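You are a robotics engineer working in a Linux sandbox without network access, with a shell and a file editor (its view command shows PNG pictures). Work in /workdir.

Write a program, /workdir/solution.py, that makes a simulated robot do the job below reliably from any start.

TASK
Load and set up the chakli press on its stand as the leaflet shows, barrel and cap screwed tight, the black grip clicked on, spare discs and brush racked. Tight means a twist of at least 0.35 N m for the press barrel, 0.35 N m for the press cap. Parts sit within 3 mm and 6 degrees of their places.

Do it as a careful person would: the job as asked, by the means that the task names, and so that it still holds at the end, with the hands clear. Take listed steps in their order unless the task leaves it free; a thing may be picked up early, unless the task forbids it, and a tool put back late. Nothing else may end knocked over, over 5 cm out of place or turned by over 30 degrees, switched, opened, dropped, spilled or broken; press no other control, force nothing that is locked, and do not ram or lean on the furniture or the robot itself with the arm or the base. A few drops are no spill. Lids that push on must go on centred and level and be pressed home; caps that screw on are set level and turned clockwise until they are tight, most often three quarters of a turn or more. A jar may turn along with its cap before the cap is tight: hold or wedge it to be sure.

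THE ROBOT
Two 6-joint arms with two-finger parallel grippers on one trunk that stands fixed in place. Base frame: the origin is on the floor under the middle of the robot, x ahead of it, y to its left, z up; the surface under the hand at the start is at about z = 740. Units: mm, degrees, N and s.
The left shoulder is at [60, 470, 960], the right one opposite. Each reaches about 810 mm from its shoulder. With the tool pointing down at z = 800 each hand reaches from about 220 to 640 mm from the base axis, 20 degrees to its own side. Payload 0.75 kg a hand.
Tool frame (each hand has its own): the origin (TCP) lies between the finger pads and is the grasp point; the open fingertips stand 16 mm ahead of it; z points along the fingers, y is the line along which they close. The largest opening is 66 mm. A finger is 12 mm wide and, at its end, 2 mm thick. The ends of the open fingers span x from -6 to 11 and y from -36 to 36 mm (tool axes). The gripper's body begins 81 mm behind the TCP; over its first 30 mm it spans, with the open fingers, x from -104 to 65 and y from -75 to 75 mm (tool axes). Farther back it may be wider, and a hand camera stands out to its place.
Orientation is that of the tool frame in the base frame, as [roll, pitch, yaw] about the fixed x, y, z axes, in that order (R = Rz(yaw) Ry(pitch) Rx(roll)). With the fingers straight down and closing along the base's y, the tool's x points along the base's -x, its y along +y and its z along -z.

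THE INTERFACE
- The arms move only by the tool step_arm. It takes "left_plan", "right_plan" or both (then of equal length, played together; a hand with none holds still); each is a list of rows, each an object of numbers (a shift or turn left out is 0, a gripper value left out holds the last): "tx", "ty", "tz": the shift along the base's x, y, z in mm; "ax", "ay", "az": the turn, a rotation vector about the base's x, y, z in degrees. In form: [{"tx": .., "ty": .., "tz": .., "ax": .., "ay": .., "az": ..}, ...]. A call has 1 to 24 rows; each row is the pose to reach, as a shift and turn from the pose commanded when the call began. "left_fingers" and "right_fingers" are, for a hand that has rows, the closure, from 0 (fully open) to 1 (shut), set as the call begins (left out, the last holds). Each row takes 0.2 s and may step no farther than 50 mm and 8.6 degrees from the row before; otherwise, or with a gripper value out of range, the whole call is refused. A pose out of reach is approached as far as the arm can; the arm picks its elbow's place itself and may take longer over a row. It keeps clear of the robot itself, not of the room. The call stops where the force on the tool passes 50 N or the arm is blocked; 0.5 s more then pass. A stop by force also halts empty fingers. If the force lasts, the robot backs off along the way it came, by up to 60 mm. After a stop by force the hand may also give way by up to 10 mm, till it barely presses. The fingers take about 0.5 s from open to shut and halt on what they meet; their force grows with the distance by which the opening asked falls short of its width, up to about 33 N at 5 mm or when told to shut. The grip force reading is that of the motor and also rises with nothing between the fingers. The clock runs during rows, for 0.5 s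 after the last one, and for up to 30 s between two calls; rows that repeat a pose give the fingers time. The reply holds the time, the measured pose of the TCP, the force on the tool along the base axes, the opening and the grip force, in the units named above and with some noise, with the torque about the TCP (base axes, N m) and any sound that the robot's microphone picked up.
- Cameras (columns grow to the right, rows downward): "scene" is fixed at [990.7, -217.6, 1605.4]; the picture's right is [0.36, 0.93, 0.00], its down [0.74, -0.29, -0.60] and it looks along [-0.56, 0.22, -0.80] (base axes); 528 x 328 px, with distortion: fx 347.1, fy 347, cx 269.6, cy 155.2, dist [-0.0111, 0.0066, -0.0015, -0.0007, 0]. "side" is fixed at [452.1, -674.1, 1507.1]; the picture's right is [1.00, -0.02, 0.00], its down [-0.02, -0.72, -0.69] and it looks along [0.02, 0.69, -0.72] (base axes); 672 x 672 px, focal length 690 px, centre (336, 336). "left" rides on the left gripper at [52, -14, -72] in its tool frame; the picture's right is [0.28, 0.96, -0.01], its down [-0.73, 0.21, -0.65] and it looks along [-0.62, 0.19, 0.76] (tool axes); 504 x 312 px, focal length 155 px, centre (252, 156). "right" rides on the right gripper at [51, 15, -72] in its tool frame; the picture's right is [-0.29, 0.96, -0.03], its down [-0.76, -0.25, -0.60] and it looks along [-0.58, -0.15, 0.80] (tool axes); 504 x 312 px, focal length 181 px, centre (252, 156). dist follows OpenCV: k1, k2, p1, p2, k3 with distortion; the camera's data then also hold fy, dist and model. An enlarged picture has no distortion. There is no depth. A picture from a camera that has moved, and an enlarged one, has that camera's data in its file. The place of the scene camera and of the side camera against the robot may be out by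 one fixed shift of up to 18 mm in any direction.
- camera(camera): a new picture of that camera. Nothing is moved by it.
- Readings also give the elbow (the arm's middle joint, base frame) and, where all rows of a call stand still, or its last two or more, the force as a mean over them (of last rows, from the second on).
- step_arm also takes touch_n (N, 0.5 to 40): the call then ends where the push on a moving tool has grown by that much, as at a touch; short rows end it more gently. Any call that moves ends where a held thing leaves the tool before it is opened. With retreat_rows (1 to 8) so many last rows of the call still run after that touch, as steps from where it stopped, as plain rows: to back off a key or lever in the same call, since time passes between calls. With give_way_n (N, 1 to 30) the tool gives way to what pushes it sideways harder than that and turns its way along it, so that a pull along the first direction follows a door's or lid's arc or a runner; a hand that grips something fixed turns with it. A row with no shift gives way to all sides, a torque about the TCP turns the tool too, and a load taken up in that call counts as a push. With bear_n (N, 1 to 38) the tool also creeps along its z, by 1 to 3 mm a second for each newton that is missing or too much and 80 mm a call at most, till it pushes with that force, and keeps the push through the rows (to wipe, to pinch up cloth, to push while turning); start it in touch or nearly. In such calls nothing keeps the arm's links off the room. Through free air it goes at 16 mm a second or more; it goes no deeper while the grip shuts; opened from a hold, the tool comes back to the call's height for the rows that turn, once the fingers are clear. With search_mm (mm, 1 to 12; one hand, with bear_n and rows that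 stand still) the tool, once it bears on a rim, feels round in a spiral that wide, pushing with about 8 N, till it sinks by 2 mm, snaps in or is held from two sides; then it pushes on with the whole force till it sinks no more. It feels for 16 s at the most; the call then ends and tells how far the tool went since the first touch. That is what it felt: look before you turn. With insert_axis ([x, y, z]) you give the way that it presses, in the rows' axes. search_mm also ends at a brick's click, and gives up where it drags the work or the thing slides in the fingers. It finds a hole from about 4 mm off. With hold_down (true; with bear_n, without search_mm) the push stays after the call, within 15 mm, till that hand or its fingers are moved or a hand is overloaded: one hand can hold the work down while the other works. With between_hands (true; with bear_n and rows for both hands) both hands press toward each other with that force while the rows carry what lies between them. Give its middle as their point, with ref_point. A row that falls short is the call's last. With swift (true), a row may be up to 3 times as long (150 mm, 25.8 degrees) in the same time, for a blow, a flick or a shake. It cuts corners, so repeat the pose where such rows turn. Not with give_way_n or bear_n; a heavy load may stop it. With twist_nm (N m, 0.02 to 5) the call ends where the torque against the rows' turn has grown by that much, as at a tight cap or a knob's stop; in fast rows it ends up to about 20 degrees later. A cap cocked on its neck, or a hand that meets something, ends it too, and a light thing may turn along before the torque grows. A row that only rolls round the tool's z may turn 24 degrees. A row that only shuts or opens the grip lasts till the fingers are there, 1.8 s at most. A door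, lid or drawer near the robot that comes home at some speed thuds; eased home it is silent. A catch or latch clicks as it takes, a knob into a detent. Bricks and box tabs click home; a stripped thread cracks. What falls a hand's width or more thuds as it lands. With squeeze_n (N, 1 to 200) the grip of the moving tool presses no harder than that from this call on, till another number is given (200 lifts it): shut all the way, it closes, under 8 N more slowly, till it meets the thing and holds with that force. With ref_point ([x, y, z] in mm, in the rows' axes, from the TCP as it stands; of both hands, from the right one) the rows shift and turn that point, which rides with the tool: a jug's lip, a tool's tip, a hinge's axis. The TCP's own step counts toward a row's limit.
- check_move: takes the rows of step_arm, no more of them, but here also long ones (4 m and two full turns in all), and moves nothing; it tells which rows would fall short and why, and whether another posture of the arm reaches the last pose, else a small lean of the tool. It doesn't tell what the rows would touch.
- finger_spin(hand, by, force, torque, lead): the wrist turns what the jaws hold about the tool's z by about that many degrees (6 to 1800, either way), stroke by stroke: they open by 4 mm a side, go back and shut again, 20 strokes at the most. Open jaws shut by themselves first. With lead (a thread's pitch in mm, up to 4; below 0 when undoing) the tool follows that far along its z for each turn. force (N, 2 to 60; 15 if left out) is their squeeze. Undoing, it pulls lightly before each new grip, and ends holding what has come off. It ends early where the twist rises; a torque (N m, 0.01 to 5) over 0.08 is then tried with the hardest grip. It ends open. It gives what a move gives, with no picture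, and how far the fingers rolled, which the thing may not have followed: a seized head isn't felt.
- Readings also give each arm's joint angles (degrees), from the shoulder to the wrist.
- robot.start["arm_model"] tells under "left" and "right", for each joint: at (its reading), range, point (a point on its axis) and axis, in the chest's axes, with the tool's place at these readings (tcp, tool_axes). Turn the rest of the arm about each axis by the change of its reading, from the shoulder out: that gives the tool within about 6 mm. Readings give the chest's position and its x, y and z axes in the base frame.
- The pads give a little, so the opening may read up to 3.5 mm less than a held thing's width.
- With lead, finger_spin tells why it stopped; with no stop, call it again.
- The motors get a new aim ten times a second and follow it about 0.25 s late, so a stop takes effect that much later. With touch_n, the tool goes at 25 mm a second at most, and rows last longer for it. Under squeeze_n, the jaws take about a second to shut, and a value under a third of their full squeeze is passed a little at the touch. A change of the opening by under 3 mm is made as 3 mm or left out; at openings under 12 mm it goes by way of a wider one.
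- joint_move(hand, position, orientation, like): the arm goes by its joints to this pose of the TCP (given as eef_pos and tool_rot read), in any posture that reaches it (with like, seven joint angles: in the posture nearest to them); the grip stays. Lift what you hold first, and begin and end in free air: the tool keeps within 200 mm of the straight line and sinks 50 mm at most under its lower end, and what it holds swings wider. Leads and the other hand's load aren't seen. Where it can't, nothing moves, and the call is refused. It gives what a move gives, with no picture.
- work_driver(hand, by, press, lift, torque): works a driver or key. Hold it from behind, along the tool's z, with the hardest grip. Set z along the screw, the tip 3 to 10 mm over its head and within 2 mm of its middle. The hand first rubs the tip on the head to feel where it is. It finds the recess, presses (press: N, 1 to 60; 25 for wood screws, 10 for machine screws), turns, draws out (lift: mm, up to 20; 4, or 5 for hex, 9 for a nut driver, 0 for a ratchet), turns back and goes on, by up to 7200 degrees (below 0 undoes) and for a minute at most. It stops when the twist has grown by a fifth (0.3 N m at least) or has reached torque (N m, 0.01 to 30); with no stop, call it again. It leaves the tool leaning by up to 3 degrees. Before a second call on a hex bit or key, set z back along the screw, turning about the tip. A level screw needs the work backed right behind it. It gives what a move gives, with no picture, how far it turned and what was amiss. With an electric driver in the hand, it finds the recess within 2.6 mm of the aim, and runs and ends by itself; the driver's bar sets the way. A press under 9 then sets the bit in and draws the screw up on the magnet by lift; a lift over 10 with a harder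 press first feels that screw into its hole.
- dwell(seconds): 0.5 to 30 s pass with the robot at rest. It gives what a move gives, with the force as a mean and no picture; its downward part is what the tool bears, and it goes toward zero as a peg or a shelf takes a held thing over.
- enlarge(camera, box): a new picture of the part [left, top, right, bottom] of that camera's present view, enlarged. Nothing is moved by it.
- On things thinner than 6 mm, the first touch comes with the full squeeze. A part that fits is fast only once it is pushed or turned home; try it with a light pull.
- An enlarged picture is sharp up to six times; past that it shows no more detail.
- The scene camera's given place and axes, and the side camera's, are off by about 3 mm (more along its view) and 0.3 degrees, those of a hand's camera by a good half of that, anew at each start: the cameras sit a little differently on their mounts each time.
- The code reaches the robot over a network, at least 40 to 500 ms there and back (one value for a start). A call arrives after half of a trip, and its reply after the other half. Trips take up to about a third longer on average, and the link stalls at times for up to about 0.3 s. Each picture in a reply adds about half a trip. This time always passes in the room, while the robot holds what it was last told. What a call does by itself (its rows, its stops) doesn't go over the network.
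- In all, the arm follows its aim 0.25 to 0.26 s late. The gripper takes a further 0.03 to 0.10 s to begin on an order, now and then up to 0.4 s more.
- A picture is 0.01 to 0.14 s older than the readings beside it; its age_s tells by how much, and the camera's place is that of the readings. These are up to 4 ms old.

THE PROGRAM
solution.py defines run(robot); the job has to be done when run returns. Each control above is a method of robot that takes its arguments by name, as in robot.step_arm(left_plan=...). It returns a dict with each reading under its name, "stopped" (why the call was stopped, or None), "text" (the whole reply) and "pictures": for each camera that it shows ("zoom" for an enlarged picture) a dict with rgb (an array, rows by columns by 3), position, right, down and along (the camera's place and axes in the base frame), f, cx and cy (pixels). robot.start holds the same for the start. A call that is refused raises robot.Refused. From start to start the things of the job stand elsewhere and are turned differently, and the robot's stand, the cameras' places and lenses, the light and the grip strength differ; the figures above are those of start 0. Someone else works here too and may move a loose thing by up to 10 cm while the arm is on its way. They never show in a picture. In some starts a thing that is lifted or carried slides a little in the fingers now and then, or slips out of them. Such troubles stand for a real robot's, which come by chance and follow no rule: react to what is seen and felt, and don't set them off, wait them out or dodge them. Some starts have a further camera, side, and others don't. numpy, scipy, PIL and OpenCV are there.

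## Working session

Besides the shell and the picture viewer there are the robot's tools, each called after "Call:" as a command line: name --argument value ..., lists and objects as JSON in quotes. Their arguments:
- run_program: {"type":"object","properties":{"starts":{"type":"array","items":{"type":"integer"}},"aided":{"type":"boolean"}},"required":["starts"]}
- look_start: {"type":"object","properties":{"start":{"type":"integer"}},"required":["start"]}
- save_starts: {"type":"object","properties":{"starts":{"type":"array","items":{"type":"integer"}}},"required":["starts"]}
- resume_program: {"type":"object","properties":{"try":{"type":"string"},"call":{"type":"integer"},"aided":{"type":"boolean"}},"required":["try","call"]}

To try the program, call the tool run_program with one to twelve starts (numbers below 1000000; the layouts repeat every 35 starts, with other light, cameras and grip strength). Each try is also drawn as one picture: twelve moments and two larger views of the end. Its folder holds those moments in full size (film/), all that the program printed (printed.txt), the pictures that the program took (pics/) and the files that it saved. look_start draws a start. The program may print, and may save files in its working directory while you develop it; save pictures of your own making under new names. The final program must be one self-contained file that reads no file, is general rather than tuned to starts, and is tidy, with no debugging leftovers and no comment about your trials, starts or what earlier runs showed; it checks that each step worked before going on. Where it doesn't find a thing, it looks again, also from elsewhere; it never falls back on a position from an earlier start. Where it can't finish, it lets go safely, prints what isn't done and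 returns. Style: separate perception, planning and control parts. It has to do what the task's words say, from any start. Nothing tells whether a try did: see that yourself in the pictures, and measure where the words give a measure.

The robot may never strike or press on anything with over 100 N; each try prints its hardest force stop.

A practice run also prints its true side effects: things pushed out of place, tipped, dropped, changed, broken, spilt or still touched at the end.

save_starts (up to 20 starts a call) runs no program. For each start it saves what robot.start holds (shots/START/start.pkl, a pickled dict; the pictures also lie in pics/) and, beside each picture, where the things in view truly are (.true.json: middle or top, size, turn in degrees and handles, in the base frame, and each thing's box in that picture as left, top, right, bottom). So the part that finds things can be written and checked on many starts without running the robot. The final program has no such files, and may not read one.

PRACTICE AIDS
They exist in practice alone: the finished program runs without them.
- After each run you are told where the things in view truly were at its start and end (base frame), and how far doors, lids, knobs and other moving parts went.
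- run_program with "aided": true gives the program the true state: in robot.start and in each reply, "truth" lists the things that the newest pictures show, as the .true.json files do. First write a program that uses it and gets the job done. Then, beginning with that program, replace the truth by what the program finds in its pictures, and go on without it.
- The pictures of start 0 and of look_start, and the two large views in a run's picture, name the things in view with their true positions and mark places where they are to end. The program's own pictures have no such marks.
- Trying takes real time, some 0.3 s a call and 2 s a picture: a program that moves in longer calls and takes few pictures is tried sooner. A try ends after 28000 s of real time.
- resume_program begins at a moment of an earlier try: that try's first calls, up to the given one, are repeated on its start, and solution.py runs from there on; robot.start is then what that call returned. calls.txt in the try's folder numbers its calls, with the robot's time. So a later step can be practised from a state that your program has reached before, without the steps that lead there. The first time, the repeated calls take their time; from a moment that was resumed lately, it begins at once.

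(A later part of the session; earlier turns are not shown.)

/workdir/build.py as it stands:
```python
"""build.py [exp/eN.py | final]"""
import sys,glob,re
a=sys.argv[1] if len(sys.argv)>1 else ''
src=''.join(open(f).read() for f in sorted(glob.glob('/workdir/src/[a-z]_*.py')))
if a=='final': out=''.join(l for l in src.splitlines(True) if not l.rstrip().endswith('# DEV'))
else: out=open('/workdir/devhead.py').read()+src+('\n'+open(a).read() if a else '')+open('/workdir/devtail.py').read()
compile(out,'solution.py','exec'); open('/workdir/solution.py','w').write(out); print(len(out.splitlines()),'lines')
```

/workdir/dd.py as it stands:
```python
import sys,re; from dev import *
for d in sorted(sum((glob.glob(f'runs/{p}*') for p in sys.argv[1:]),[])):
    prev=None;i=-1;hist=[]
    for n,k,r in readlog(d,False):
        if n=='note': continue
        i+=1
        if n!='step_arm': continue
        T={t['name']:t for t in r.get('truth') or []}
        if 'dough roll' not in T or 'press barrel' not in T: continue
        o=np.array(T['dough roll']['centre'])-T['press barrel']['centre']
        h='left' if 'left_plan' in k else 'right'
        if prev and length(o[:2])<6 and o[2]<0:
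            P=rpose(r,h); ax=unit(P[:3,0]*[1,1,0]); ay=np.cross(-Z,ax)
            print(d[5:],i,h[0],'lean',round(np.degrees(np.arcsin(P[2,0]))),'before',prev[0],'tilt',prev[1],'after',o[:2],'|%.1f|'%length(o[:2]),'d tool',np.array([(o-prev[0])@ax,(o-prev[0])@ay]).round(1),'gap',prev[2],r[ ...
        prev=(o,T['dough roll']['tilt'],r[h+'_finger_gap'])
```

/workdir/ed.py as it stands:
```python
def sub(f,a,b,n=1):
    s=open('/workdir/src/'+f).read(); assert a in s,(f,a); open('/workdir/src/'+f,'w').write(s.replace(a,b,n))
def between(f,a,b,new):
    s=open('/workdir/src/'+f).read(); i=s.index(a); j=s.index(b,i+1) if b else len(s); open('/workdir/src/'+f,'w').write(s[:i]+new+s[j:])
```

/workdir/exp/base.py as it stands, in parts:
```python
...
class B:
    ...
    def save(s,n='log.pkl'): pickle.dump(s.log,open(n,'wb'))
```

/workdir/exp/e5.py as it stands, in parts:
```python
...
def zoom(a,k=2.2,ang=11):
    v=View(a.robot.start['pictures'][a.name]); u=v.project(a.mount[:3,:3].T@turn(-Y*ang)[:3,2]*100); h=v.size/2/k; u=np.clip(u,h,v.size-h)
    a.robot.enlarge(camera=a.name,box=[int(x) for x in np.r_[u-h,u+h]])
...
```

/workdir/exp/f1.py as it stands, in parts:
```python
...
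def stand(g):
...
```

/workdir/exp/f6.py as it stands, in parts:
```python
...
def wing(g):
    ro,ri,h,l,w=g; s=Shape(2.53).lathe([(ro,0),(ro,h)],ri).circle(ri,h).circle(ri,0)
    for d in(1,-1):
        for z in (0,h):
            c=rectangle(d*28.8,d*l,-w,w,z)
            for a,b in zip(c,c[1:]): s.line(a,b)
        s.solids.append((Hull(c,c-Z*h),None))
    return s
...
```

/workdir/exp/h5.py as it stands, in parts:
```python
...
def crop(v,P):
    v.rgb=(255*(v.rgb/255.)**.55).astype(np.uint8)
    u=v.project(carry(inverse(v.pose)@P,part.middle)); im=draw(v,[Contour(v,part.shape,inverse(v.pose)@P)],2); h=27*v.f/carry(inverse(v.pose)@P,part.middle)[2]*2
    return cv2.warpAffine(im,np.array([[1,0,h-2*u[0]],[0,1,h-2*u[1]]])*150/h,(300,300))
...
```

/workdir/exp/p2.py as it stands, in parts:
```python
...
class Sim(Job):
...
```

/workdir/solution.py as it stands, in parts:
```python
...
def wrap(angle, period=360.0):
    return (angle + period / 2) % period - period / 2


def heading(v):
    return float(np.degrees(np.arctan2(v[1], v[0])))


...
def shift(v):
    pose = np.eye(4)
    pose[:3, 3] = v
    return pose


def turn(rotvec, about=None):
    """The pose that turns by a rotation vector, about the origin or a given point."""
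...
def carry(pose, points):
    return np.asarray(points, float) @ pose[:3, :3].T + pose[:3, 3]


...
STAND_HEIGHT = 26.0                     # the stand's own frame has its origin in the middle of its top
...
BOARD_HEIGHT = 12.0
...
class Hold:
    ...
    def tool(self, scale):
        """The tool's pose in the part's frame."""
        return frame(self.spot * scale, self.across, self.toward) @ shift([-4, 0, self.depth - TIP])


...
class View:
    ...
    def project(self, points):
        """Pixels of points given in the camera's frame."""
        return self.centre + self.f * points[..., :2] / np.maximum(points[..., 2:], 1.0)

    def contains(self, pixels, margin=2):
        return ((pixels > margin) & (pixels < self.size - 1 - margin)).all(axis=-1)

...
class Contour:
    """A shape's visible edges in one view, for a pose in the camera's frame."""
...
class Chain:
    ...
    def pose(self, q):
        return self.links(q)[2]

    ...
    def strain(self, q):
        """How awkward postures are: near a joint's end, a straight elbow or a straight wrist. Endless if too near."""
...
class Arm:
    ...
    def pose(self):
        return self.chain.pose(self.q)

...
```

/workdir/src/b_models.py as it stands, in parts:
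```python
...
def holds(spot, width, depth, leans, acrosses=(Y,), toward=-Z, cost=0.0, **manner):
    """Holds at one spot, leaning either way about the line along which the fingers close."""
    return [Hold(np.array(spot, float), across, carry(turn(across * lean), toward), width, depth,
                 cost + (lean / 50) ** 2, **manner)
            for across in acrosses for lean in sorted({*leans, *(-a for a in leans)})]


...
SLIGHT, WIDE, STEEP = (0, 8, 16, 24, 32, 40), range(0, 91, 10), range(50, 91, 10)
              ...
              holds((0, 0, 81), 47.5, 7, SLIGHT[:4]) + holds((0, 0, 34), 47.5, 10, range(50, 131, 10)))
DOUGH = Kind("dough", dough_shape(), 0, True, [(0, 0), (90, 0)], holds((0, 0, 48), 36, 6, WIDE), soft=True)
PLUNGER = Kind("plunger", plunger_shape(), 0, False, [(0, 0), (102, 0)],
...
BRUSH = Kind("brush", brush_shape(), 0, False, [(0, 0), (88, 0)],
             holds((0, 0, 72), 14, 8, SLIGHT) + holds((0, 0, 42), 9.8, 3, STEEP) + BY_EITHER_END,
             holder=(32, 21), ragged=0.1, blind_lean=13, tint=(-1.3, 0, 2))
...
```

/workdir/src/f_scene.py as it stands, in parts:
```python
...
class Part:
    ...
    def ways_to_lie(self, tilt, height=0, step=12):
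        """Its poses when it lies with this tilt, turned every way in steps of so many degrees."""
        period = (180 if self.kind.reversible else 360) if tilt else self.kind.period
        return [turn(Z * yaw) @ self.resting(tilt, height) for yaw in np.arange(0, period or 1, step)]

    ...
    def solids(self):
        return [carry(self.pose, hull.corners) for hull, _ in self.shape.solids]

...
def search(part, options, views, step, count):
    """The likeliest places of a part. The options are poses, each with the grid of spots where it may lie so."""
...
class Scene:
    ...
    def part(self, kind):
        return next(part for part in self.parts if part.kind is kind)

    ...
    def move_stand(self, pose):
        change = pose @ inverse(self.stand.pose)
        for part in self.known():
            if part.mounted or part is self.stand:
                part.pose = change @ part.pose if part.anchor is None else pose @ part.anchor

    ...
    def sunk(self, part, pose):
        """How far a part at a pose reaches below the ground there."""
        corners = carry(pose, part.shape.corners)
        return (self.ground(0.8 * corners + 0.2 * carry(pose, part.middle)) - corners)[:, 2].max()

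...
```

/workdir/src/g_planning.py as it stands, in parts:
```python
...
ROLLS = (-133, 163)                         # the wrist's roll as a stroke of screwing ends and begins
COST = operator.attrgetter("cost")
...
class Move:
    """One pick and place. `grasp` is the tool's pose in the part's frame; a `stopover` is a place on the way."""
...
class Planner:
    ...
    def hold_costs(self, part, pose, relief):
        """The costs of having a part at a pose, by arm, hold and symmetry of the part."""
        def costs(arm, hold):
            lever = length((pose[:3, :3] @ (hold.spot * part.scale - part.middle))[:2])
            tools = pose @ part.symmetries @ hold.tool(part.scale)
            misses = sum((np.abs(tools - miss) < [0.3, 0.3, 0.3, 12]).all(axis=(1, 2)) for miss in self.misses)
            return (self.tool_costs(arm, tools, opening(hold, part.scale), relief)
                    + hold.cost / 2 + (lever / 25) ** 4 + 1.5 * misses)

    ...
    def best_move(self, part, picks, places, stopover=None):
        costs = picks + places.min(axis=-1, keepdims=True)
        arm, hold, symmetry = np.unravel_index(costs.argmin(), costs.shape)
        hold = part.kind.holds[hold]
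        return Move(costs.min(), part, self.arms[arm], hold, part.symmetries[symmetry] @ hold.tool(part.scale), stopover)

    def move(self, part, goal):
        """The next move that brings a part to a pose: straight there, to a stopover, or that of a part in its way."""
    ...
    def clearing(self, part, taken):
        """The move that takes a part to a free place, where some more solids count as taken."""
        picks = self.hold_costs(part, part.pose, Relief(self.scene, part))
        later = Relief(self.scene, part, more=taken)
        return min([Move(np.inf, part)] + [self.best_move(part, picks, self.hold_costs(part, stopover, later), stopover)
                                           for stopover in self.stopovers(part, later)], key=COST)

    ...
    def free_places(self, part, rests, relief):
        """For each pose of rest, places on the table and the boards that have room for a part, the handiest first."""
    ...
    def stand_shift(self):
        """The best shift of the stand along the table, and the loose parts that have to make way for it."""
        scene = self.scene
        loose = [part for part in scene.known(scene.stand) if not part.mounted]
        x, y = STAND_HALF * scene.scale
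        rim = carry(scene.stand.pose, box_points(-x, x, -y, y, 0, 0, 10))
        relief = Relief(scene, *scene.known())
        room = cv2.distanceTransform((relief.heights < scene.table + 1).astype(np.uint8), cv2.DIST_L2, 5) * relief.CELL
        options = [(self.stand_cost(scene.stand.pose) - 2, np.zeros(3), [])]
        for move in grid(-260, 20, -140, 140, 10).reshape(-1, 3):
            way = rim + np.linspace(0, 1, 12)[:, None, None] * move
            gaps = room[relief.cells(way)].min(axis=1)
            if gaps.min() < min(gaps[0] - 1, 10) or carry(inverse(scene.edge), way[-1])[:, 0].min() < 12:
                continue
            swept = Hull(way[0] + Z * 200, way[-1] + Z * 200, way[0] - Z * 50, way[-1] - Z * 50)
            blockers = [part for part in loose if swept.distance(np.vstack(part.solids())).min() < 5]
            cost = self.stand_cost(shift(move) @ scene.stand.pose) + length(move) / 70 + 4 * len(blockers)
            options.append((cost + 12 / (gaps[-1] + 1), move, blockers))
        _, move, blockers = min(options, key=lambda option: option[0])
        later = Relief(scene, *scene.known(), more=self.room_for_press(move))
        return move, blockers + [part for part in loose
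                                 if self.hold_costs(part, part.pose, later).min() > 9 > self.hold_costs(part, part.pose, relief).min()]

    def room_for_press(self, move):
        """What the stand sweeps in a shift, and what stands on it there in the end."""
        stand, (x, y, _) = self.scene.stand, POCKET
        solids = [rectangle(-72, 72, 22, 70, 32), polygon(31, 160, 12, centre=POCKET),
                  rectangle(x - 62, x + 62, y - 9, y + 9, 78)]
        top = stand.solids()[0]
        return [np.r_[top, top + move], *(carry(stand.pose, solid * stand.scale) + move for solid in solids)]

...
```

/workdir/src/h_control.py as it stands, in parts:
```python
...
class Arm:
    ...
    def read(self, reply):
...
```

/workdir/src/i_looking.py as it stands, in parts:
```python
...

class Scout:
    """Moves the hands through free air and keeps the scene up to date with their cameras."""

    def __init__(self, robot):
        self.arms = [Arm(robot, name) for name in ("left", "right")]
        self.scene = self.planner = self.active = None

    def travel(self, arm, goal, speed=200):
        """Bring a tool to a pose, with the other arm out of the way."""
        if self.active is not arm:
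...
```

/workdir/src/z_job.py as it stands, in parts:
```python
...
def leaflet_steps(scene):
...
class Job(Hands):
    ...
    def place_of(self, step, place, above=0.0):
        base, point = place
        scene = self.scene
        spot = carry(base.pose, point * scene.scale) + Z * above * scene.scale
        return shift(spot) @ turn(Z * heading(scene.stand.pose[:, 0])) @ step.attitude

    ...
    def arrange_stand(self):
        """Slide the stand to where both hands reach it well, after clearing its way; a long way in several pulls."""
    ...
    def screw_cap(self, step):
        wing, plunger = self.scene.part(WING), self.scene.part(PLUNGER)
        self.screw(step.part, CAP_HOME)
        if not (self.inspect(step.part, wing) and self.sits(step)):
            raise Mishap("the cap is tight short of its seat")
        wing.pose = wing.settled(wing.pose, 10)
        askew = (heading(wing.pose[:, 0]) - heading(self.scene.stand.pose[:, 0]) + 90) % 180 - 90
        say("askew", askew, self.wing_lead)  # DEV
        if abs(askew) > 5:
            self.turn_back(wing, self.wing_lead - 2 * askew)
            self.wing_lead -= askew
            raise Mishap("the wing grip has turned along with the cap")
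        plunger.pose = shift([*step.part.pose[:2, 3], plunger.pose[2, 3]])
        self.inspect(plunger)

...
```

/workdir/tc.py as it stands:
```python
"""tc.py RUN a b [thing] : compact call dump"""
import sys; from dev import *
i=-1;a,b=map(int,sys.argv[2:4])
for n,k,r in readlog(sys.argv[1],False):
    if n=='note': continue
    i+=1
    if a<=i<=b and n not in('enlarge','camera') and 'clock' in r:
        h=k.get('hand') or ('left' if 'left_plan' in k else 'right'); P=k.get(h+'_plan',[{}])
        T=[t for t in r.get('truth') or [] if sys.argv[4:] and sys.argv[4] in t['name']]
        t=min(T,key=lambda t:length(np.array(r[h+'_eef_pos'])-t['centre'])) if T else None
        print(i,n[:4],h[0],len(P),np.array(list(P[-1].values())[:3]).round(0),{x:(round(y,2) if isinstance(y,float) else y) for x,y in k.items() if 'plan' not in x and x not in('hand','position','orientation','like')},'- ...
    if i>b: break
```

```bash
cd /workdir; cat > exp/ds.py <<'E'
import glob,re,numpy as np
from scipy.stats import spearmanr
np.set_printoptions(precision=1,suppress=True,linewidth=200)
def vec(l): return [np.array(x.split(),float) for x in re.findall(r'\[([-\d. e+]+)\]',l)]
R=[]
for f in sorted(glob.glob('runs/0[4-6]*/log.txt')):
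    L=open(f).read().split('\n'); j=next((i for i,l in enumerate(L) if 'SITS dough' in l),None)
    if j is None: continue
    i=max(k for k in range(j) if 'STEP dough' in L[k]); S=L[i:j+1]
    try:
        tw=vec(S[0])[1]; cl=[l for l in S if 'closed dough' in l][-1]; g,w=map(float,re.search(r'gap ([\d.]+) of ([\d.]+)',cl).groups())
        he=[l for l in S if 'held dough' in l]; se=[vec(l)[0] for l in S if 'settle' in l]; off=vec(S[-1])[1]
        sd=[vec(l)[1] for l in S[:S.index(cl)] if 'see dough' in l]
    except Exception as e: continue
    if not he or np.hypot(*off[:2])>6: continue
    h=sum(vec(l)[0] for l in he); hr=sum(vec(l)[1] for l in he)
    R.append(dict(run=f[5:-8].replace('start',''),off=np.hypot(*off[:2]),lean=np.degrees(np.arctan2(tw[0],-tw[2])),squash=w-g,w=w,cy=abs(vec(cl)[0][1]),cx=abs(vec(cl)[0][0]),hx=abs(h[0]),hy=abs(h[1]),hz=h[2],sw=abs(hr[1]),last=np.hypot(*se[-1][:2]),tilt=np.hypot(*se[-1][3:5]),ns=len(se),right='right' in S[0],nh=len(he)))
print(len(R),np.histogram([r['off'] for r in R],np.arange(0,4.1,.4))[0])
for k in R[0]:
    if k not in('run','off'): print(k,'%.2f p=%.3f'%tuple(spearmanr([r[k] for r in R],[r['off'] for r in R])),'median %.1f'%np.median([r[k] for r in R]))
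for r in sorted(R,key=lambda r:-r['off'])[:18]: print(*[f'{k}={v:.1f}' if isinstance(v,float) else v for k,v in r.items()])
for l in sorted({round(r['lean']) for r in R}):
    o=[r['off'] for r in R if round(r['lean'])==l]; print(l,len(o),round(np.mean(o),2),sum(x>2.2 for x in o))
E
python exp/ds.py; python dd.py 059 062
```

```text
124 [23 29 25 18  9  6  8  5  0  1]
lean -0.01 p=0.933 median 0.0
squash 0.02 p=0.841 median 5.1
w -0.06 p=0.501 median 36.2
cy 0.05 p=0.609 median 0.4
cx 0.03 p=0.750 median 0.4
hx 0.00 p=0.994 median 0.7
hy -0.13 p=0.149 median 0.3
hz 0.17 p=0.057 median -0.3
sw -0.02 p=0.807 median 0.3
last 0.01 p=0.925 median 0.4
tilt 0.13 p=0.138 median 0.2
ns 0.16 p=0.068 median 3.0
right -0.00 p=0.964 median 0.0
nh 0.10 p=0.260 median 1.0
043_118 off=3.9 lean=19.9 squash=4.7 w=34.7 cy=0.3 cx=0.2 hx=1.3 hy=0.1 hz=0.6 sw=1.3 last=0.4 tilt=0.1 4 True 1
043_105 off=3.1 lean=-29.9 squash=4.9 w=36.2 cy=0.8 cx=0.3 hx=0.2 hy=0.5 hz=0.2 sw=0.5 last=0.6 tilt=0.2 3 False 1
058_225 off=3.1 lean=-29.9 squash=4.5 w=37.3 cy=0.6 cx=0.1 hx=0.3 hy=0.5 hz=-0.6 sw=0.5 last=0.2 tilt=0.1 3 False 1
062_274 off=3.0 lean=19.9 squash=5.8 w=34.1 cy=1.0 cx=0.1 hx=0.1 hy=0.5 hz=0.5 sw=0.1 last=0.5 tilt=0.2 5 False 1
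056_219 off=2.9 lean=-9.8 squash=5.7 w=36.5 cy=0.1 cx=0.5 hx=1.1 hy=0.1 hz=-0.9 sw=0.4 last=0.5 tilt=0.3 3 False 1
047_174 off=2.8 lean=19.9 squash=5.6 w=37.2 cy=1.0 cx=0.5 hx=1.2 hy=0.5 hz=-0.6 sw=0.0 last=0.5 tilt=0.3 3 False 1
057_231 off=2.6 lean=0.0 squash=3.9 w=34.6 cy=0.0 cx=0.1 hx=0.5 hy=0.2 hz=-0.2 sw=0.1 last=0.6 tilt=0.1 3 False 1
058_237 off=2.6 lean=-19.9 squash=3.3 w=33.9 cy=0.5 cx=0.2 hx=0.6 hy=0.1 hz=0.7 sw=2.2 last=0.3 tilt=0.3 3 False 1
054_209 off=2.6 lean=19.9 squash=5.4 w=37.2 cy=0.4 cx=0.1 hx=1.3 hy=0.3 hz=-2.1 sw=0.0 last=0.7 tilt=0.2 3 False 1
049_179 off=2.6 lean=19.9 squash=5.1 w=34.4 cy=0.2 cx=0.0 hx=1.1 hy=0.0 hz=3.6 sw=0.1 last=0.3 tilt=0.1 3 False 1
052_194 off=2.6 lean=19.9 squash=5.4 w=37.3 cy=0.5 cx=0.0 hx=0.6 hy=0.2 hz=0.4 sw=0.1 last=0.6 tilt=0.1 3 False 1
047_171 off=2.5 lean=19.9 squash=5.4 w=37.4 cy=0.3 cx=0.3 hx=0.1 hy=0.3 hz=2.6 sw=0.2 last=0.3 tilt=0.1 5 True 1
056_218 off=2.5 lean=19.9 squash=4.6 w=37.4 cy=0.2 cx=0.1 hx=0.9 hy=0.1 hz=-0.3 sw=0.1 last=0.2 tilt=0.1 6 False 1
049_184 off=2.4 lean=9.8 squash=4.2 w=36.6 cy=1.3 cx=0.3 hx=0.3 hy=0.3 hz=-0.8 sw=0.3 last=0.3 tilt=0.1 5 False 1
049_175 off=2.4 lean=-29.9 squash=5.9 w=36.4 cy=1.1 cx=0.3 hx=0.5 hy=0.4 hz=0.2 sw=0.5 last=0.2 tilt=0.2 4 False 1
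040_122 off=2.3 lean=-50.3 squash=5.9 w=35.7 cy=0.1 cx=1.9 hx=1.1 hy=0.3 hz=0.4 sw=0.4 last=0.3 tilt=0.1 4 False 1
056_216 off=2.2 lean=19.9 squash=4.0 w=36.3 cy=0.8 cx=0.6 hx=1.2 hy=0.5 hz=-0.5 sw=0.5 last=0.3 tilt=0.0 4 False 1
049_185 off=2.1 lean=0.0 squash=6.0 w=34.6 cy=0.2 cx=1.1 hx=1.2 hy=0.2 hz=-1.9 sw=0.5 last=0.5 tilt=0.1 5 False 1
-60 2 0.87 0
-50 1 2.25 1
-40 3 1.08 0
-30 15 1.48 3
-20 11 0.91 1
-10 4 1.09 1
0 27 1.0 1
10 26 0.86 1
20 31 1.44 8
30 4 0.72 0
059_start236 569 l lean 1 before [ 0.  1. 36.] tilt 0 after [0. 1.] |1.0| d tool [0. 0.] gap 33.5 37.5 size 37.0
059_start245 530 l lean 26 before [ 1.  0. 35.] tilt 1 after [ 1. -1.] |1.4| d tool [1.  0.3] gap 32.4 37.1 size 36.0
059_start246 509 l lean -22 before [ 0.  0. 38.] tilt 0 after [0. 1.] |1.0| d tool [0.6 0.8] gap 32.0 38.0 size 37.0
059_start247 581 l lean -8 before [-1.  0. 36.] tilt 0 after [-1.  0.] |1.0| d tool [0. 0.] gap 30.5 36.7 size 35.0
059_start249 499 l lean -19 before [ 0.  1. 37.] tilt 0 after [0. 1.] |1.0| d tool [0. 0.] gap 29.5 35.4 size 35.0
059_start250 570 l lean 10 before [ 0.  0. 36.] tilt 0 after [0. 0.] |0.0| d tool [0. 0.] gap 32.4 37.4 size 36.0
059_start251 510 l lean 23 before [ 0.  0. 35.] tilt 0 after [-1.  0.] |1.0| d tool [-0.8  0.6] gap 32.0 37.9 size 36.0
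059_start252 562 l lean 18 before [ 0.  0. 35.] tilt 0 after [0. 0.] |0.0| d tool [0. 0.] gap 30.1 35.1 size 34.0
059_start253 523 l lean -21 before [-1.  0. 37.] tilt 0 after [ 0. -1.] |1.0| d tool [-1.4  0.2] gap 31.7 34.8 size 37.0
059_start254 525 l lean -9 before [ 0.  0. 37.] tilt 0 after [0. 0.] |0.0| d tool [0. 0.] gap 33.2 37.0 size 37.0
059_start255 589 l lean 0 before [ 0. -1. 35.] tilt 0 after [ 0. -1.] |1.0| d tool [0. 0.] gap 29.7 35.6 size 35.0
059_start256 550 l lean -10 before [-1.  0. 36.] tilt 0 after [-1.  1.] |1.4| d tool [0.8 0.5] gap 29.9 36.0 size 35.0
062_start250 559 l lean 1 before [-1. -1. 36.] tilt 0 after [-1. -1.] |1.4| d tool [0. 0.] gap 30.6 34.6 size 36.0
062_start264 515 l lean -21 before [ 1.  0. 37.] tilt 0 after [1. 0.] |1.0| d tool [0. 0.] gap 32.0 38.0 size 37.0
062_start270 586 l lean -28 before [ 0.  0. 39.] tilt 0 after [0. 1.] |1.0| d tool [0.8 0.6] gap 31.5 37.5 size 37.0
062_start271 526 l lean 1 before [ 0.  0. 36.] tilt 0 after [ 1. -1.] |1.4| d tool [-1.4  0.4] gap 32.0 38.0 size 37.0
062_start272 513 l lean 2 before [ 1.  0. 34.] tilt 0 after [-2.  1.] |2.2| d tool [ 2.7 -1.7] gap 28.5 34.6 size 34.0
062_start273 531 l lean 30 before [ 0.  1. 36.] tilt 0 after [0. 0.] |0.0| d tool [1.  0.2] gap 31.2 35.2 size 35.0
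062_start274 574 l lean -21 before [ 1.  0. 36.] tilt 1 after [ 2. -2.] |2.8| d tool [-2.2 -0.1] gap 28.9 34.9 size 34.0
062_start275 583 l lean -1 before [ 1.  0. 34.] tilt 0 after [1. 0.] |1.0| d tool [0. 0.] gap 28.2 34.1 size 33.0
062_start276 500 r lean -18 before [-1.  0. 41.] tilt 0 after [0. 0.] |0.0| d tool [-0.5 -0.9] gap 33.0 37.8 size 37.0
062_start277 500 l lean -8 before [ 0. -1. 39.] tilt 0 after [1. 1.] |1.4| d tool [1.9 1.1] gap 32.3 35.4 size 38.0
062_start278 518 l lean -13 before [ 0.  0. 37.] tilt 1 after [0. 0.] |0.0| d tool [0. 0.] gap 31.4 37.3 size 36.0
062_start279 518 l lean -20 before [ 1.  0. 36.] tilt 0 after [1. 0.] |1.0| d tool [0. 0.] gap 31.4 34.8 size 37.0
```

```bash
cd /workdir; grep -h "STEP dough" runs/0[56]*/log.txt | awk '{print $6, $12, $13}' | sed 's/\[//' | awk '{l=($2==""?$3:$2); if (l>0.3||l<-0.3) printf "%s/%s ", $1, l}'; echo; python tc.py runs/062_start274 165 173 | cut -c1-260
```

```text
1.77/-0.5 4.96/-0.87 0.82/0.34 3.81/-0.64 0.99/-0.34 1.79/0.5 0.82/0.34 2.09/-0.5 1.26/-0.34 0.68/0.34 0.73/0.34 1.84/-0.5 0.76/0.34 1.06/0.34 1.78/-0.5 0.86/0.34 0.83/0.34 1.91/-0.5 4.93/-0.87 0.79/0.34 3.8/-0.64 1.57/-0.5 1.0/-0.34 2.21/-0.5 1.82/0.5 1.02/-0.34 1.86/-0.5 1.26/-0.34 0.68/0.34 0.74/0.34 1.71/-0.5 0.75/0.34 0.88/0.34 1.1/-0.34 0.92/-0.34 0.97/0.34 0.79/0.34 2.1/0.5 1.91/-0.5 1.17/0.34 0.66/0.34 0.75/0.34 
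166 step r 6 [  5.   4. -16.] {} -> [411.7, -40.9, 793.5] F [-2.1, -2.5, 2.3] gap 35.0 0.0  
167 step r 8 [ -4.  -1. -19.] {} -> [410.6, -42.1, 778.1] F [-0.9, -0.7, 3.3] gap 35.0 0.1  
168 step r 5 [ 1.  1. -3.] {} -> [410.7, -42.0, 778.0] F [-6.1, -7.2, 9.1] gap 35.2 0.7  
169 step r 2 [0. 0. 0.] {'right_fingers': 0.41} -> [410.2, -40.8, 778.2] F [-5.1, -5.0, 10.3] gap 39.3 0.1  
170 step r 2 [0. 0. 0.] {'right_fingers': 0.35} -> [409.5, -39.6, 778.0] F [-6.5, -6.1, 9.9] gap 43.3 0.0  
171 step r 2 [0. 0. 0.] {'right_fingers': 0.29} -> [409.9, -40.2, 778.3] F [2.0, 2.5, 4.9] gap 46.9 0.0 in row 2 ( 
172 step r 3 [ 2.  2. 34.] {} -> [408.9, -41.5, 798.8] F [1.2, 1.0, -4.1] gap 43.9 0.1  
173 step r 5 [-11. -10.  34.] {} -> [403.1, -46.1, 852.2] F [0.2, 1.0, 1.6] gap 43.9 0.0  
```

```bash
cd /workdir; cat > e.py <<'E'
from ed import *
sub('b_models.py','''[(0, 0), (90, 0)], holds((0, 0, 48), 36, 6, WIDE), soft=True)''','''[(0, 0), (90, 0)],     # it drops truest from an upright hand
             holds((0, 0, 48), 36, 6, WIDE[:2]) + holds((0, 0, 48), 36, 6, WIDE[2:], cost=1), soft=True)''')
E
python e.py; cat > exp/p6.py <<'E'
import sys; sys.path.insert(0,'/workdir')
__name__='x'
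exec(open('/workdir/exp/p2.py').read())
for rn in sys.argv[1:]:
    rn=os.path.basename(rn); j=Sim(rn); j.steps=leaflet_steps(j.scene); j.arrange_stand(); sc=j.scene; out=[]
    for st in j.steps:
        if st.part.kind in(DOUGH,BRUSH):
            m=j.planner.move(st.part,j.place_of(st,st.seat,st.drop)); out.append(f'{m.cost:.1f}/{np.degrees(np.arcsin(m.hold.toward[0])):.0f}'+'~'*(m.stopover is not None))
        st.part.pose=j.place_of(st,st.seat); st.part.mounted=True
    print(rn[9:],*out,end=' | ')
E
python exp/p6.py runs/062_* runs/059_*; echo; grep -h MISHAP runs/062_*/log.txt | cut -d']' -f2 | cut -c1-60 | sort | uniq -c; grep "held brush" runs/062_*/log.txt | cut -c15-130
```

```text
250 0.2/0 2.0/-24 | 264 1.1/-10 0.8/-16 | 270 2.6/30 0.1/0 | 271 0.0/0 0.1/0 | 272 0.1/0 1.7/-16 | 273 2.9/-30 4.4/8 | 274 2.3/-20 5.1/-50 | 275 0.1/0 0.1/8 | 276 0.8/10 0.2/-8 | 277 0.3/10 0.1/8 | 278 0.5/-10 0.2/0 | 279 1.8/20 1.3/-16 | 236 0.0/0 0.1/0 | 245 2.9/-30 1.9/-16 | 246 1.8/20 0.2/8 | 247 0.3/10 0.1/8 | 249 1.9/20 3.7/16~ | 250 0.2/0 2.0/-24 | 251 2.0/-20 0.2/8 | 252 1.2/-10 0.1/8 | 253 1.5/-10 4.0/24~ | 254 0.4/10 0.6/8 | 255 0.1/0 0.2/0 | 256 0.4/10 0.1/8 | 
      1  MISHAP the right arm was stopped: stopped in row 2 (right h
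250/log.txt:[871 1561s cpu64]   held brush 0.58 117 12.6 [ 0.2   0.07 -0.22] [-0.25 -0.18 -0.07]
264/log.txt:[828 1406s cpu55]   held brush 0.52 105 13.0 [ 0.33  0.04 -0.12] [ 0.49 -0.49  0.14]
270/log.txt:[911 1602s cpu76]   held brush 0.68 270 12.8 [ 0.78 -0.52 -7.9 ] [ 1.57 -4.53 -0.16]
270/log.txt:[914 1605s cpu76]   held brush 0.71 267 12.8 [-0.47 -0.23  1.75] [-0.16  0.56  0.01]
271/log.txt:[804 1351s cpu54]   held brush 0.73 212 12.7 [-0.09  0.04  0.32] [ 0.16 -0.42  0.  ]
272/log.txt:[797 1396s cpu64]   held brush 0.71 225 11.8 [-0.21  0.21 -1.6 ] [-0.48 -0.26 -0.  ]
273/log.txt:[839 1584s cpu65]   held brush 0.61 240 12.1 [-1.16 -0.43  1.25] [ 0.62 -0.07 -0.09]
274/log.txt:[875 1560s cpu63]   held brush 0.6 160 8.1 [ 0.62 -0.25 -1.42] [0.24 0.64 0.29]
275/log.txt:[873 1510s cpu60]   held brush 0.69 252 11.5 [ 0.84  0.36 -1.8 ] [-0.28 -0.2   0.04]
276/log.txt:[795 1509s cpu62]   held brush 0.7 180 13.0 [0.39 0.12 0.86] [ 0.47 -0.15  0.07]
277/log.txt:[755 1402s cpu57]   held brush 0.67 255 13.3 [0.95 0.15 0.34] [-0.28 -0.24  0.04]
278/log.txt:[817 1462s cpu62]   held brush 0.66 242 12.5 [-0.15 -0.04 -3.4 ] [ 0.61 -1.37 -0.08]
279/log.txt:[814 1524s cpu62]   held brush 0.53 115 13.2 [0.2  0.23 0.49] [-0.89  0.02 -0.25]
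```

```bash
cd /workdir; python - <<'E'
from PIL import Image
import glob
a=Image.open('runs/060_start259/film.png').crop((0,600,640,1000))
ps=sorted(glob.glob('runs/060_start259/pics/*zoom.png'),key=lambda f:int(f.split('/')[-1].split('_')[0]))
W=Image.new('RGB',(1660,640)); W.paste(a,(0,0))
for i,p in enumerate([ps[-3],ps[-4],ps[-10],ps[-11]]): W.paste(Image.open(p),(640+510*(i%2),320*(i//2)))
W.save('v/a.jpg',quality=85)
E
for f in src/*.py; do awk -v f=$f 'length($0)>120 && $0 !~ /# DEV$/ {print f":"NR":"$0}' $f; done
```

```text
src/f_scene.py:71:            core = np.vstack([a.middle] + [0.6 * hull.corners + 0.4 * hull.corners.mean(axis=0) for hull, _ in a.shape.solids])
src/f_scene.py:144:        contour = Contour(view, sparse, seen_as) if view.contains(view.project(carry(seen_as, part.middle)), -30) else ()
src/f_scene.py:266:        for corners, height in zip([self.stand.solids()[0], *self.boards], [STAND_HEIGHT * self.scale] + 2 * [BOARD_HEIGHT]):
src/f_scene.py:284:        return (carry(inverse(self.edge), centre)[0] > 0 and self.sunk(part, found.pose) < 6 + 10 * (part.kind is not DISC)
src/g_planning.py:131:        return Move(costs.min(), part, self.arms[arm], hold, part.symmetries[symmetry] @ hold.tool(part.scale), stopover)
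src/g_planning.py:147:                move.cost += self.best_move(part, self.hold_costs(part, stopover, obstacles), places).cost + 3 + 2 * may_roll
src/g_planning.py:186:                able = np.isfinite(arm.chain.strain(postures)) & (ROLLS[0] < postures[:, 5]) & (postures[:, 5] < ROLLS[1])
src/g_planning.py:233:        return list(self.free_places(part, [rest for tilt in tilts for rest in part.ways_to_lie(tilt, step=45)], relief))
src/g_planning.py:273:        """The cost of seeing a part closely from two sides, and the poses for it: `afresh`, far from the present one."""
src/g_planning.py:277:                           @ shift(-arm.mount[:3, 3] - SIGHT * far) for far, lean in zip(distances, leans)] for way in ways])
src/g_planning.py:333:                                 if self.hold_costs(part, part.pose, later).min() > 9 > self.hold_costs(part, part.pose, relief).min()]
src/g_planning.py:351:        """Postures that lead an arm up as far as needed, and those that lead it across by the joints and down to a pose."""
src/i_looking.py:78:        for station in ((400, 0, 40), (260, 0, 0), (240, 80, 0), (240, 155, 0), (230, 0, 30), (240, -80, 0), (240, -155, 0)):
src/i_looking.py:100:        """See the stand, and parts on it from two sides or four. Tells whether they all show about where they should."""
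src/i_looking.py:124:        """Find missing parts in pictures, and in the close ones of doubtful finds. Tells whether none is missing now."""
src/i_looking.py:145:        views = [view for view in close if not disc or abs(unit(view.pose[:3, 3] - part.centre) @ part.pose[:3, 2]) > 0.25]
src/i_looking.py:197:        """Find the stand from afar. Its outline is the same both ways round, so it is taken to have turned the least."""
src/i_looking.py:204:                scene.move_stand(before @ shift([*change[:2, 3], 0]) @ turn(Z * ((heading(change[:, 0]) + 90) % 180 - 90)))
src/j_skills.py:213:        """Open the fingers, little by little if the part has a drop to fall, and draw back to where the hand sees it."""
src/z_job.py:142:            move = min([Move(np.inf), *(planner.clearing(part, planner.room_for_press(way)) for part in blockers)], key=COST)
```

View /workdir/v/a.jpg

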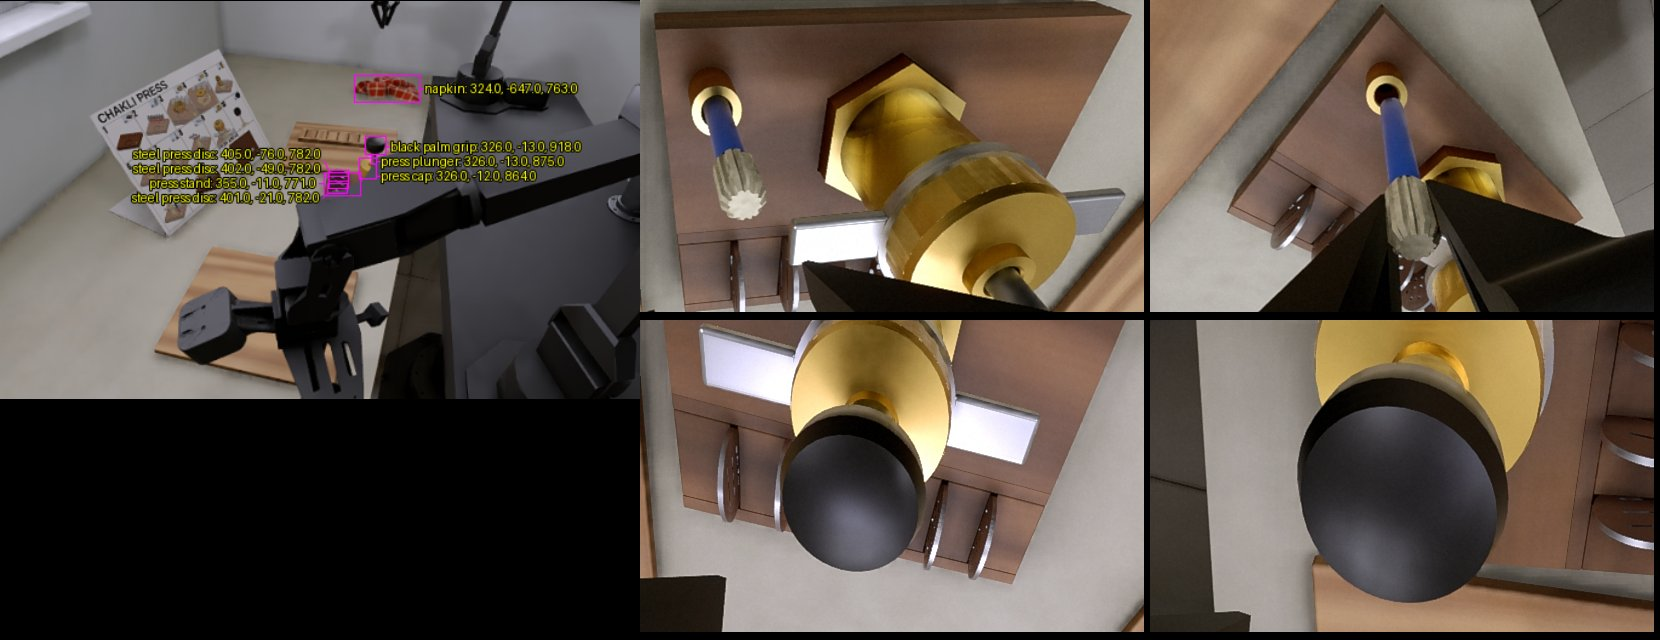

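```bash
cd /workdir; python exp/p2.py runs/062_start27[0349] > v/before.txt; cat > e.py <<'E'
from ed import *
f='f_scene.py'
sub(f,'''            core = np.vstack([a.middle] + [0.6 * hull.corners + 0.4 * hull.corners.mean(axis=0) for hull, _ in a.shape.solids])
''','''            shrunk = [0.6 * hull.corners + 0.4 * hull.corners.mean(axis=0) for hull, _ in a.shape.solids]
            core = np.vstack([a.middle, *shrunk])
''')
sub(f,'''        contour = Contour(view, sparse, seen_as) if view.contains(view.project(carry(seen_as, part.middle)), -30) else ()
''','''        in_sight = view.contains(view.project(carry(seen_as, part.middle)), -30)
        contour = Contour(view, sparse, seen_as) if in_sight else ()
''')
sub(f,'''        for corners, height in zip([self.stand.solids()[0], *self.boards], [STAND_HEIGHT * self.scale] + 2 * [BOARD_HEIGHT]):
''','''        heights = [STAND_HEIGHT * self.scale, BOARD_HEIGHT, BOARD_HEIGHT]
        for corners, height in zip([self.stand.solids()[0], *self.boards], heights):
''')
sub(f,'''[0] > 0 and self.sunk(part, found.pose) < 6''','''[0] > 0
                and self.sunk(part, found.pose) < 6''')
f='g_planning.py'
sub(f,'''        return Move(costs.min(), part, self.arms[arm], hold, part.symmetries[symmetry] @ hold.tool(part.scale), stopover)
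''','''        grasp = part.symmetries[symmetry] @ hold.tool(part.scale)
        return Move(costs.min(), part, self.arms[arm], hold, grasp, stopover)
''')
sub(f,'''                move.cost += self.best_move(part, self.hold_costs(part, stopover, obstacles), places).cost + 3 + 2 * may_roll
''','''                onward = self.best_move(part, self.hold_costs(part, stopover, obstacles), places)
                move.cost += onward.cost + 3 + 2 * may_roll
''')
sub(f,'''                able = np.isfinite(arm.chain.strain(postures)) & (ROLLS[0] < postures[:, 5]) & (postures[:, 5] < ROLLS[1])
''','''                rolls = postures[:, 5]
                able = np.isfinite(arm.chain.strain(postures)) & (ROLLS[0] < rolls) & (rolls < ROLLS[1])
''')
sub(f,'''        return list(self.free_places(part, [rest for tilt in tilts for rest in part.ways_to_lie(tilt, step=45)], relief))
''','''        rests = [rest for tilt in tilts for rest in part.ways_to_lie(tilt, step=45)]
        return list(self.free_places(part, rests, relief))
''')
sub(f,'"""The cost of seeing a part closely from two sides, and the poses for it: `afresh`, far from the present one."""',
      '"""The cost of seeing a part from two sides, and the poses for it: `afresh`, far from the present one."""')
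sub(f,''' for far, lean in zip(distances, leans)] for way in ways])''',''' for far, lean in zip(distances, leans)]
                          for way in ways])''')
sub(f,'''        return move, blockers + [part for part in loose
                                 if self.hold_costs(part, part.pose, later).min() > 9 > self.hold_costs(part, part.pose, relief).min()]
''','''        hemmed_in = [part for part in loose if self.hold_costs(part, part.pose, later).min() > 9]
        return move, blockers + [part for part in hemmed_in if self.hold_costs(part, part.pose, relief).min() < 9]
''')
sub(f,'"""Postures that lead an arm up as far as needed, and those that lead it across by the joints and down to a pose."""',
      '"""Postures that lead an arm up as far as needed, and those that lead it across and down to a pose."""')
f='i_looking.py'
sub(f,'''        for station in ((400, 0, 40), (260, 0, 0), (240, 80, 0), (240, 155, 0), (230, 0, 30), (240, -80, 0), (240, -155, 0)):
''','''        for station in CALIBRATION_STATIONS:
''')
sub(f,'''class Scout:
''','''# from where the stand is seen to calibrate an arm: distance, yaw and lean
CALIBRATION_STATIONS = [(400, 0, 40), (260, 0, 0), (240, 80, 0), (240, 155, 0),
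                        (230, 0, 30), (240, -80, 0), (240, -155, 0)]


class Scout:
''')
sub(f,'Tells whether they all show about where they should."""','Tells whether all show about where they should."""')
sub(f,'and in the close ones of doubtful finds. Tells whether none is missing now."""','and in close ones of doubtful finds. Tells whether none is missing now."""')
sub(f,'''        views = [view for view in close if not disc or abs(''','''        views = [view for view in close
                 if not disc or abs(''')
sub(f,'"""Find the stand from afar. Its outline is the same both ways round, so it is taken to have turned the least."""',
      '"""Find the stand from afar. Its outline is alike both ways round, so it is taken to have turned least."""')
sub(f,'''                scene.move_stand(before @ shift([*change[:2, 3], 0]) @ turn(Z * ((heading(change[:, 0]) + 90) % 180 - 90)))
''','''                turned = (heading(change[:, 0]) + 90) % 180 - 90
                scene.move_stand(before @ shift([*change[:2, 3], 0]) @ turn(Z * turned))
''')
sub('j_skills.py','"""Open the fingers, little by little if the part has a drop to fall, and draw back to where the hand sees it."""',
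    '"""Open the fingers, little by little if the part has a drop to fall, and draw back to see it."""')
sub('z_job.py','''            move = min([Move(np.inf), *(planner.clearing(part, planner.room_for_press(way)) for part in blockers)], key=COST)
''','''            clearings = [planner.clearing(part, planner.room_for_press(way)) for part in blockers]
            move = min([Move(np.inf), *clearings], key=COST)
''')
E
python e.py; python exp/p2.py runs/062_start27[0349] > v/after.txt; cat v/before.txt v/after.txt; python build.py final && python lint.py x; sed -n 1,40p solution.py; grep -n -i -E "truth|DEV|say\(|note\(|show\(|open\(|start [0-9]|trial|earlier" solution.py
```

```text
0 270 blaR0~ drag(-160,40,0)70>4 winL7 13s
0 273 drag(-40,20,0)11>5 5s
0 274 drag(-20,-50,0)29>4 dR4~ winL6 5s
0 279 staR7 drag(-130,-20,0)130>6 5s
0 270 blaR0~ drag(-160,40,0)70>4 winL7 13s
0 273 drag(-40,20,0)11>5 5s
0 274 drag(-20,-50,0)29>4 dR4~ winL6 6s
0 279 staR7 drag(-130,-20,0)130>6 6s
2792 lines
"""Load and set up a chakli press on its stand with a two-armed robot.

Parts of this file: geometry, part models, perception, planning, control, and the job itself.
Units are mm, degrees, N and s. A pose is a 4 x 4 matrix.
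"""
import copy
import functools
import operator
from dataclasses import dataclass, field, replace

import cv2
import numpy as np
from scipy.optimize import least_squares
from scipy.spatial import ConvexHull


# ============================================================================ geometry

X, Y, Z = np.eye(3)


def unit(v):
    v = np.asarray(v, float)
    return v / (np.linalg.norm(v, axis=-1, keepdims=True) + 1e-12)


def length(v):
    return float(np.linalg.norm(v))


def wrap(angle, period=360.0):
    return (angle + period / 2) % period - period / 2


def heading(v):
    return float(np.degrees(np.arctan2(v[1], v[0])))


def angle_between(a, b):
    return float(np.degrees(np.arccos(np.clip(unit(a) @ unit(b), -1, 1))))
```

```bash
cd /workdir; cat > e.py <<'E'
from ed import *
sub('i_looking.py','''                turned = (heading(change[:, 0]) + 90) % 180 - 90
                scene.move_stand(before @ shift([*change[:2, 3], 0]) @ turn(Z * turned))
''','''                scene.move_stand(before @ shift([*change[:2, 3], 0]) @ turn(Z * wrap(heading(change[:, 0]), 180)))
''')
sub('z_job.py','askew = (heading(wing.pose[:, 0]) - heading(self.scene.stand.pose[:, 0]) + 90) % 180 - 90','askew = wrap(heading(wing.pose[:, 0]) - heading(self.scene.stand.pose[:, 0]), 180)')
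E
python e.py; python build.py final && python lint.py x; cp solution.py final_063.py
```

```text
2791 lines
```

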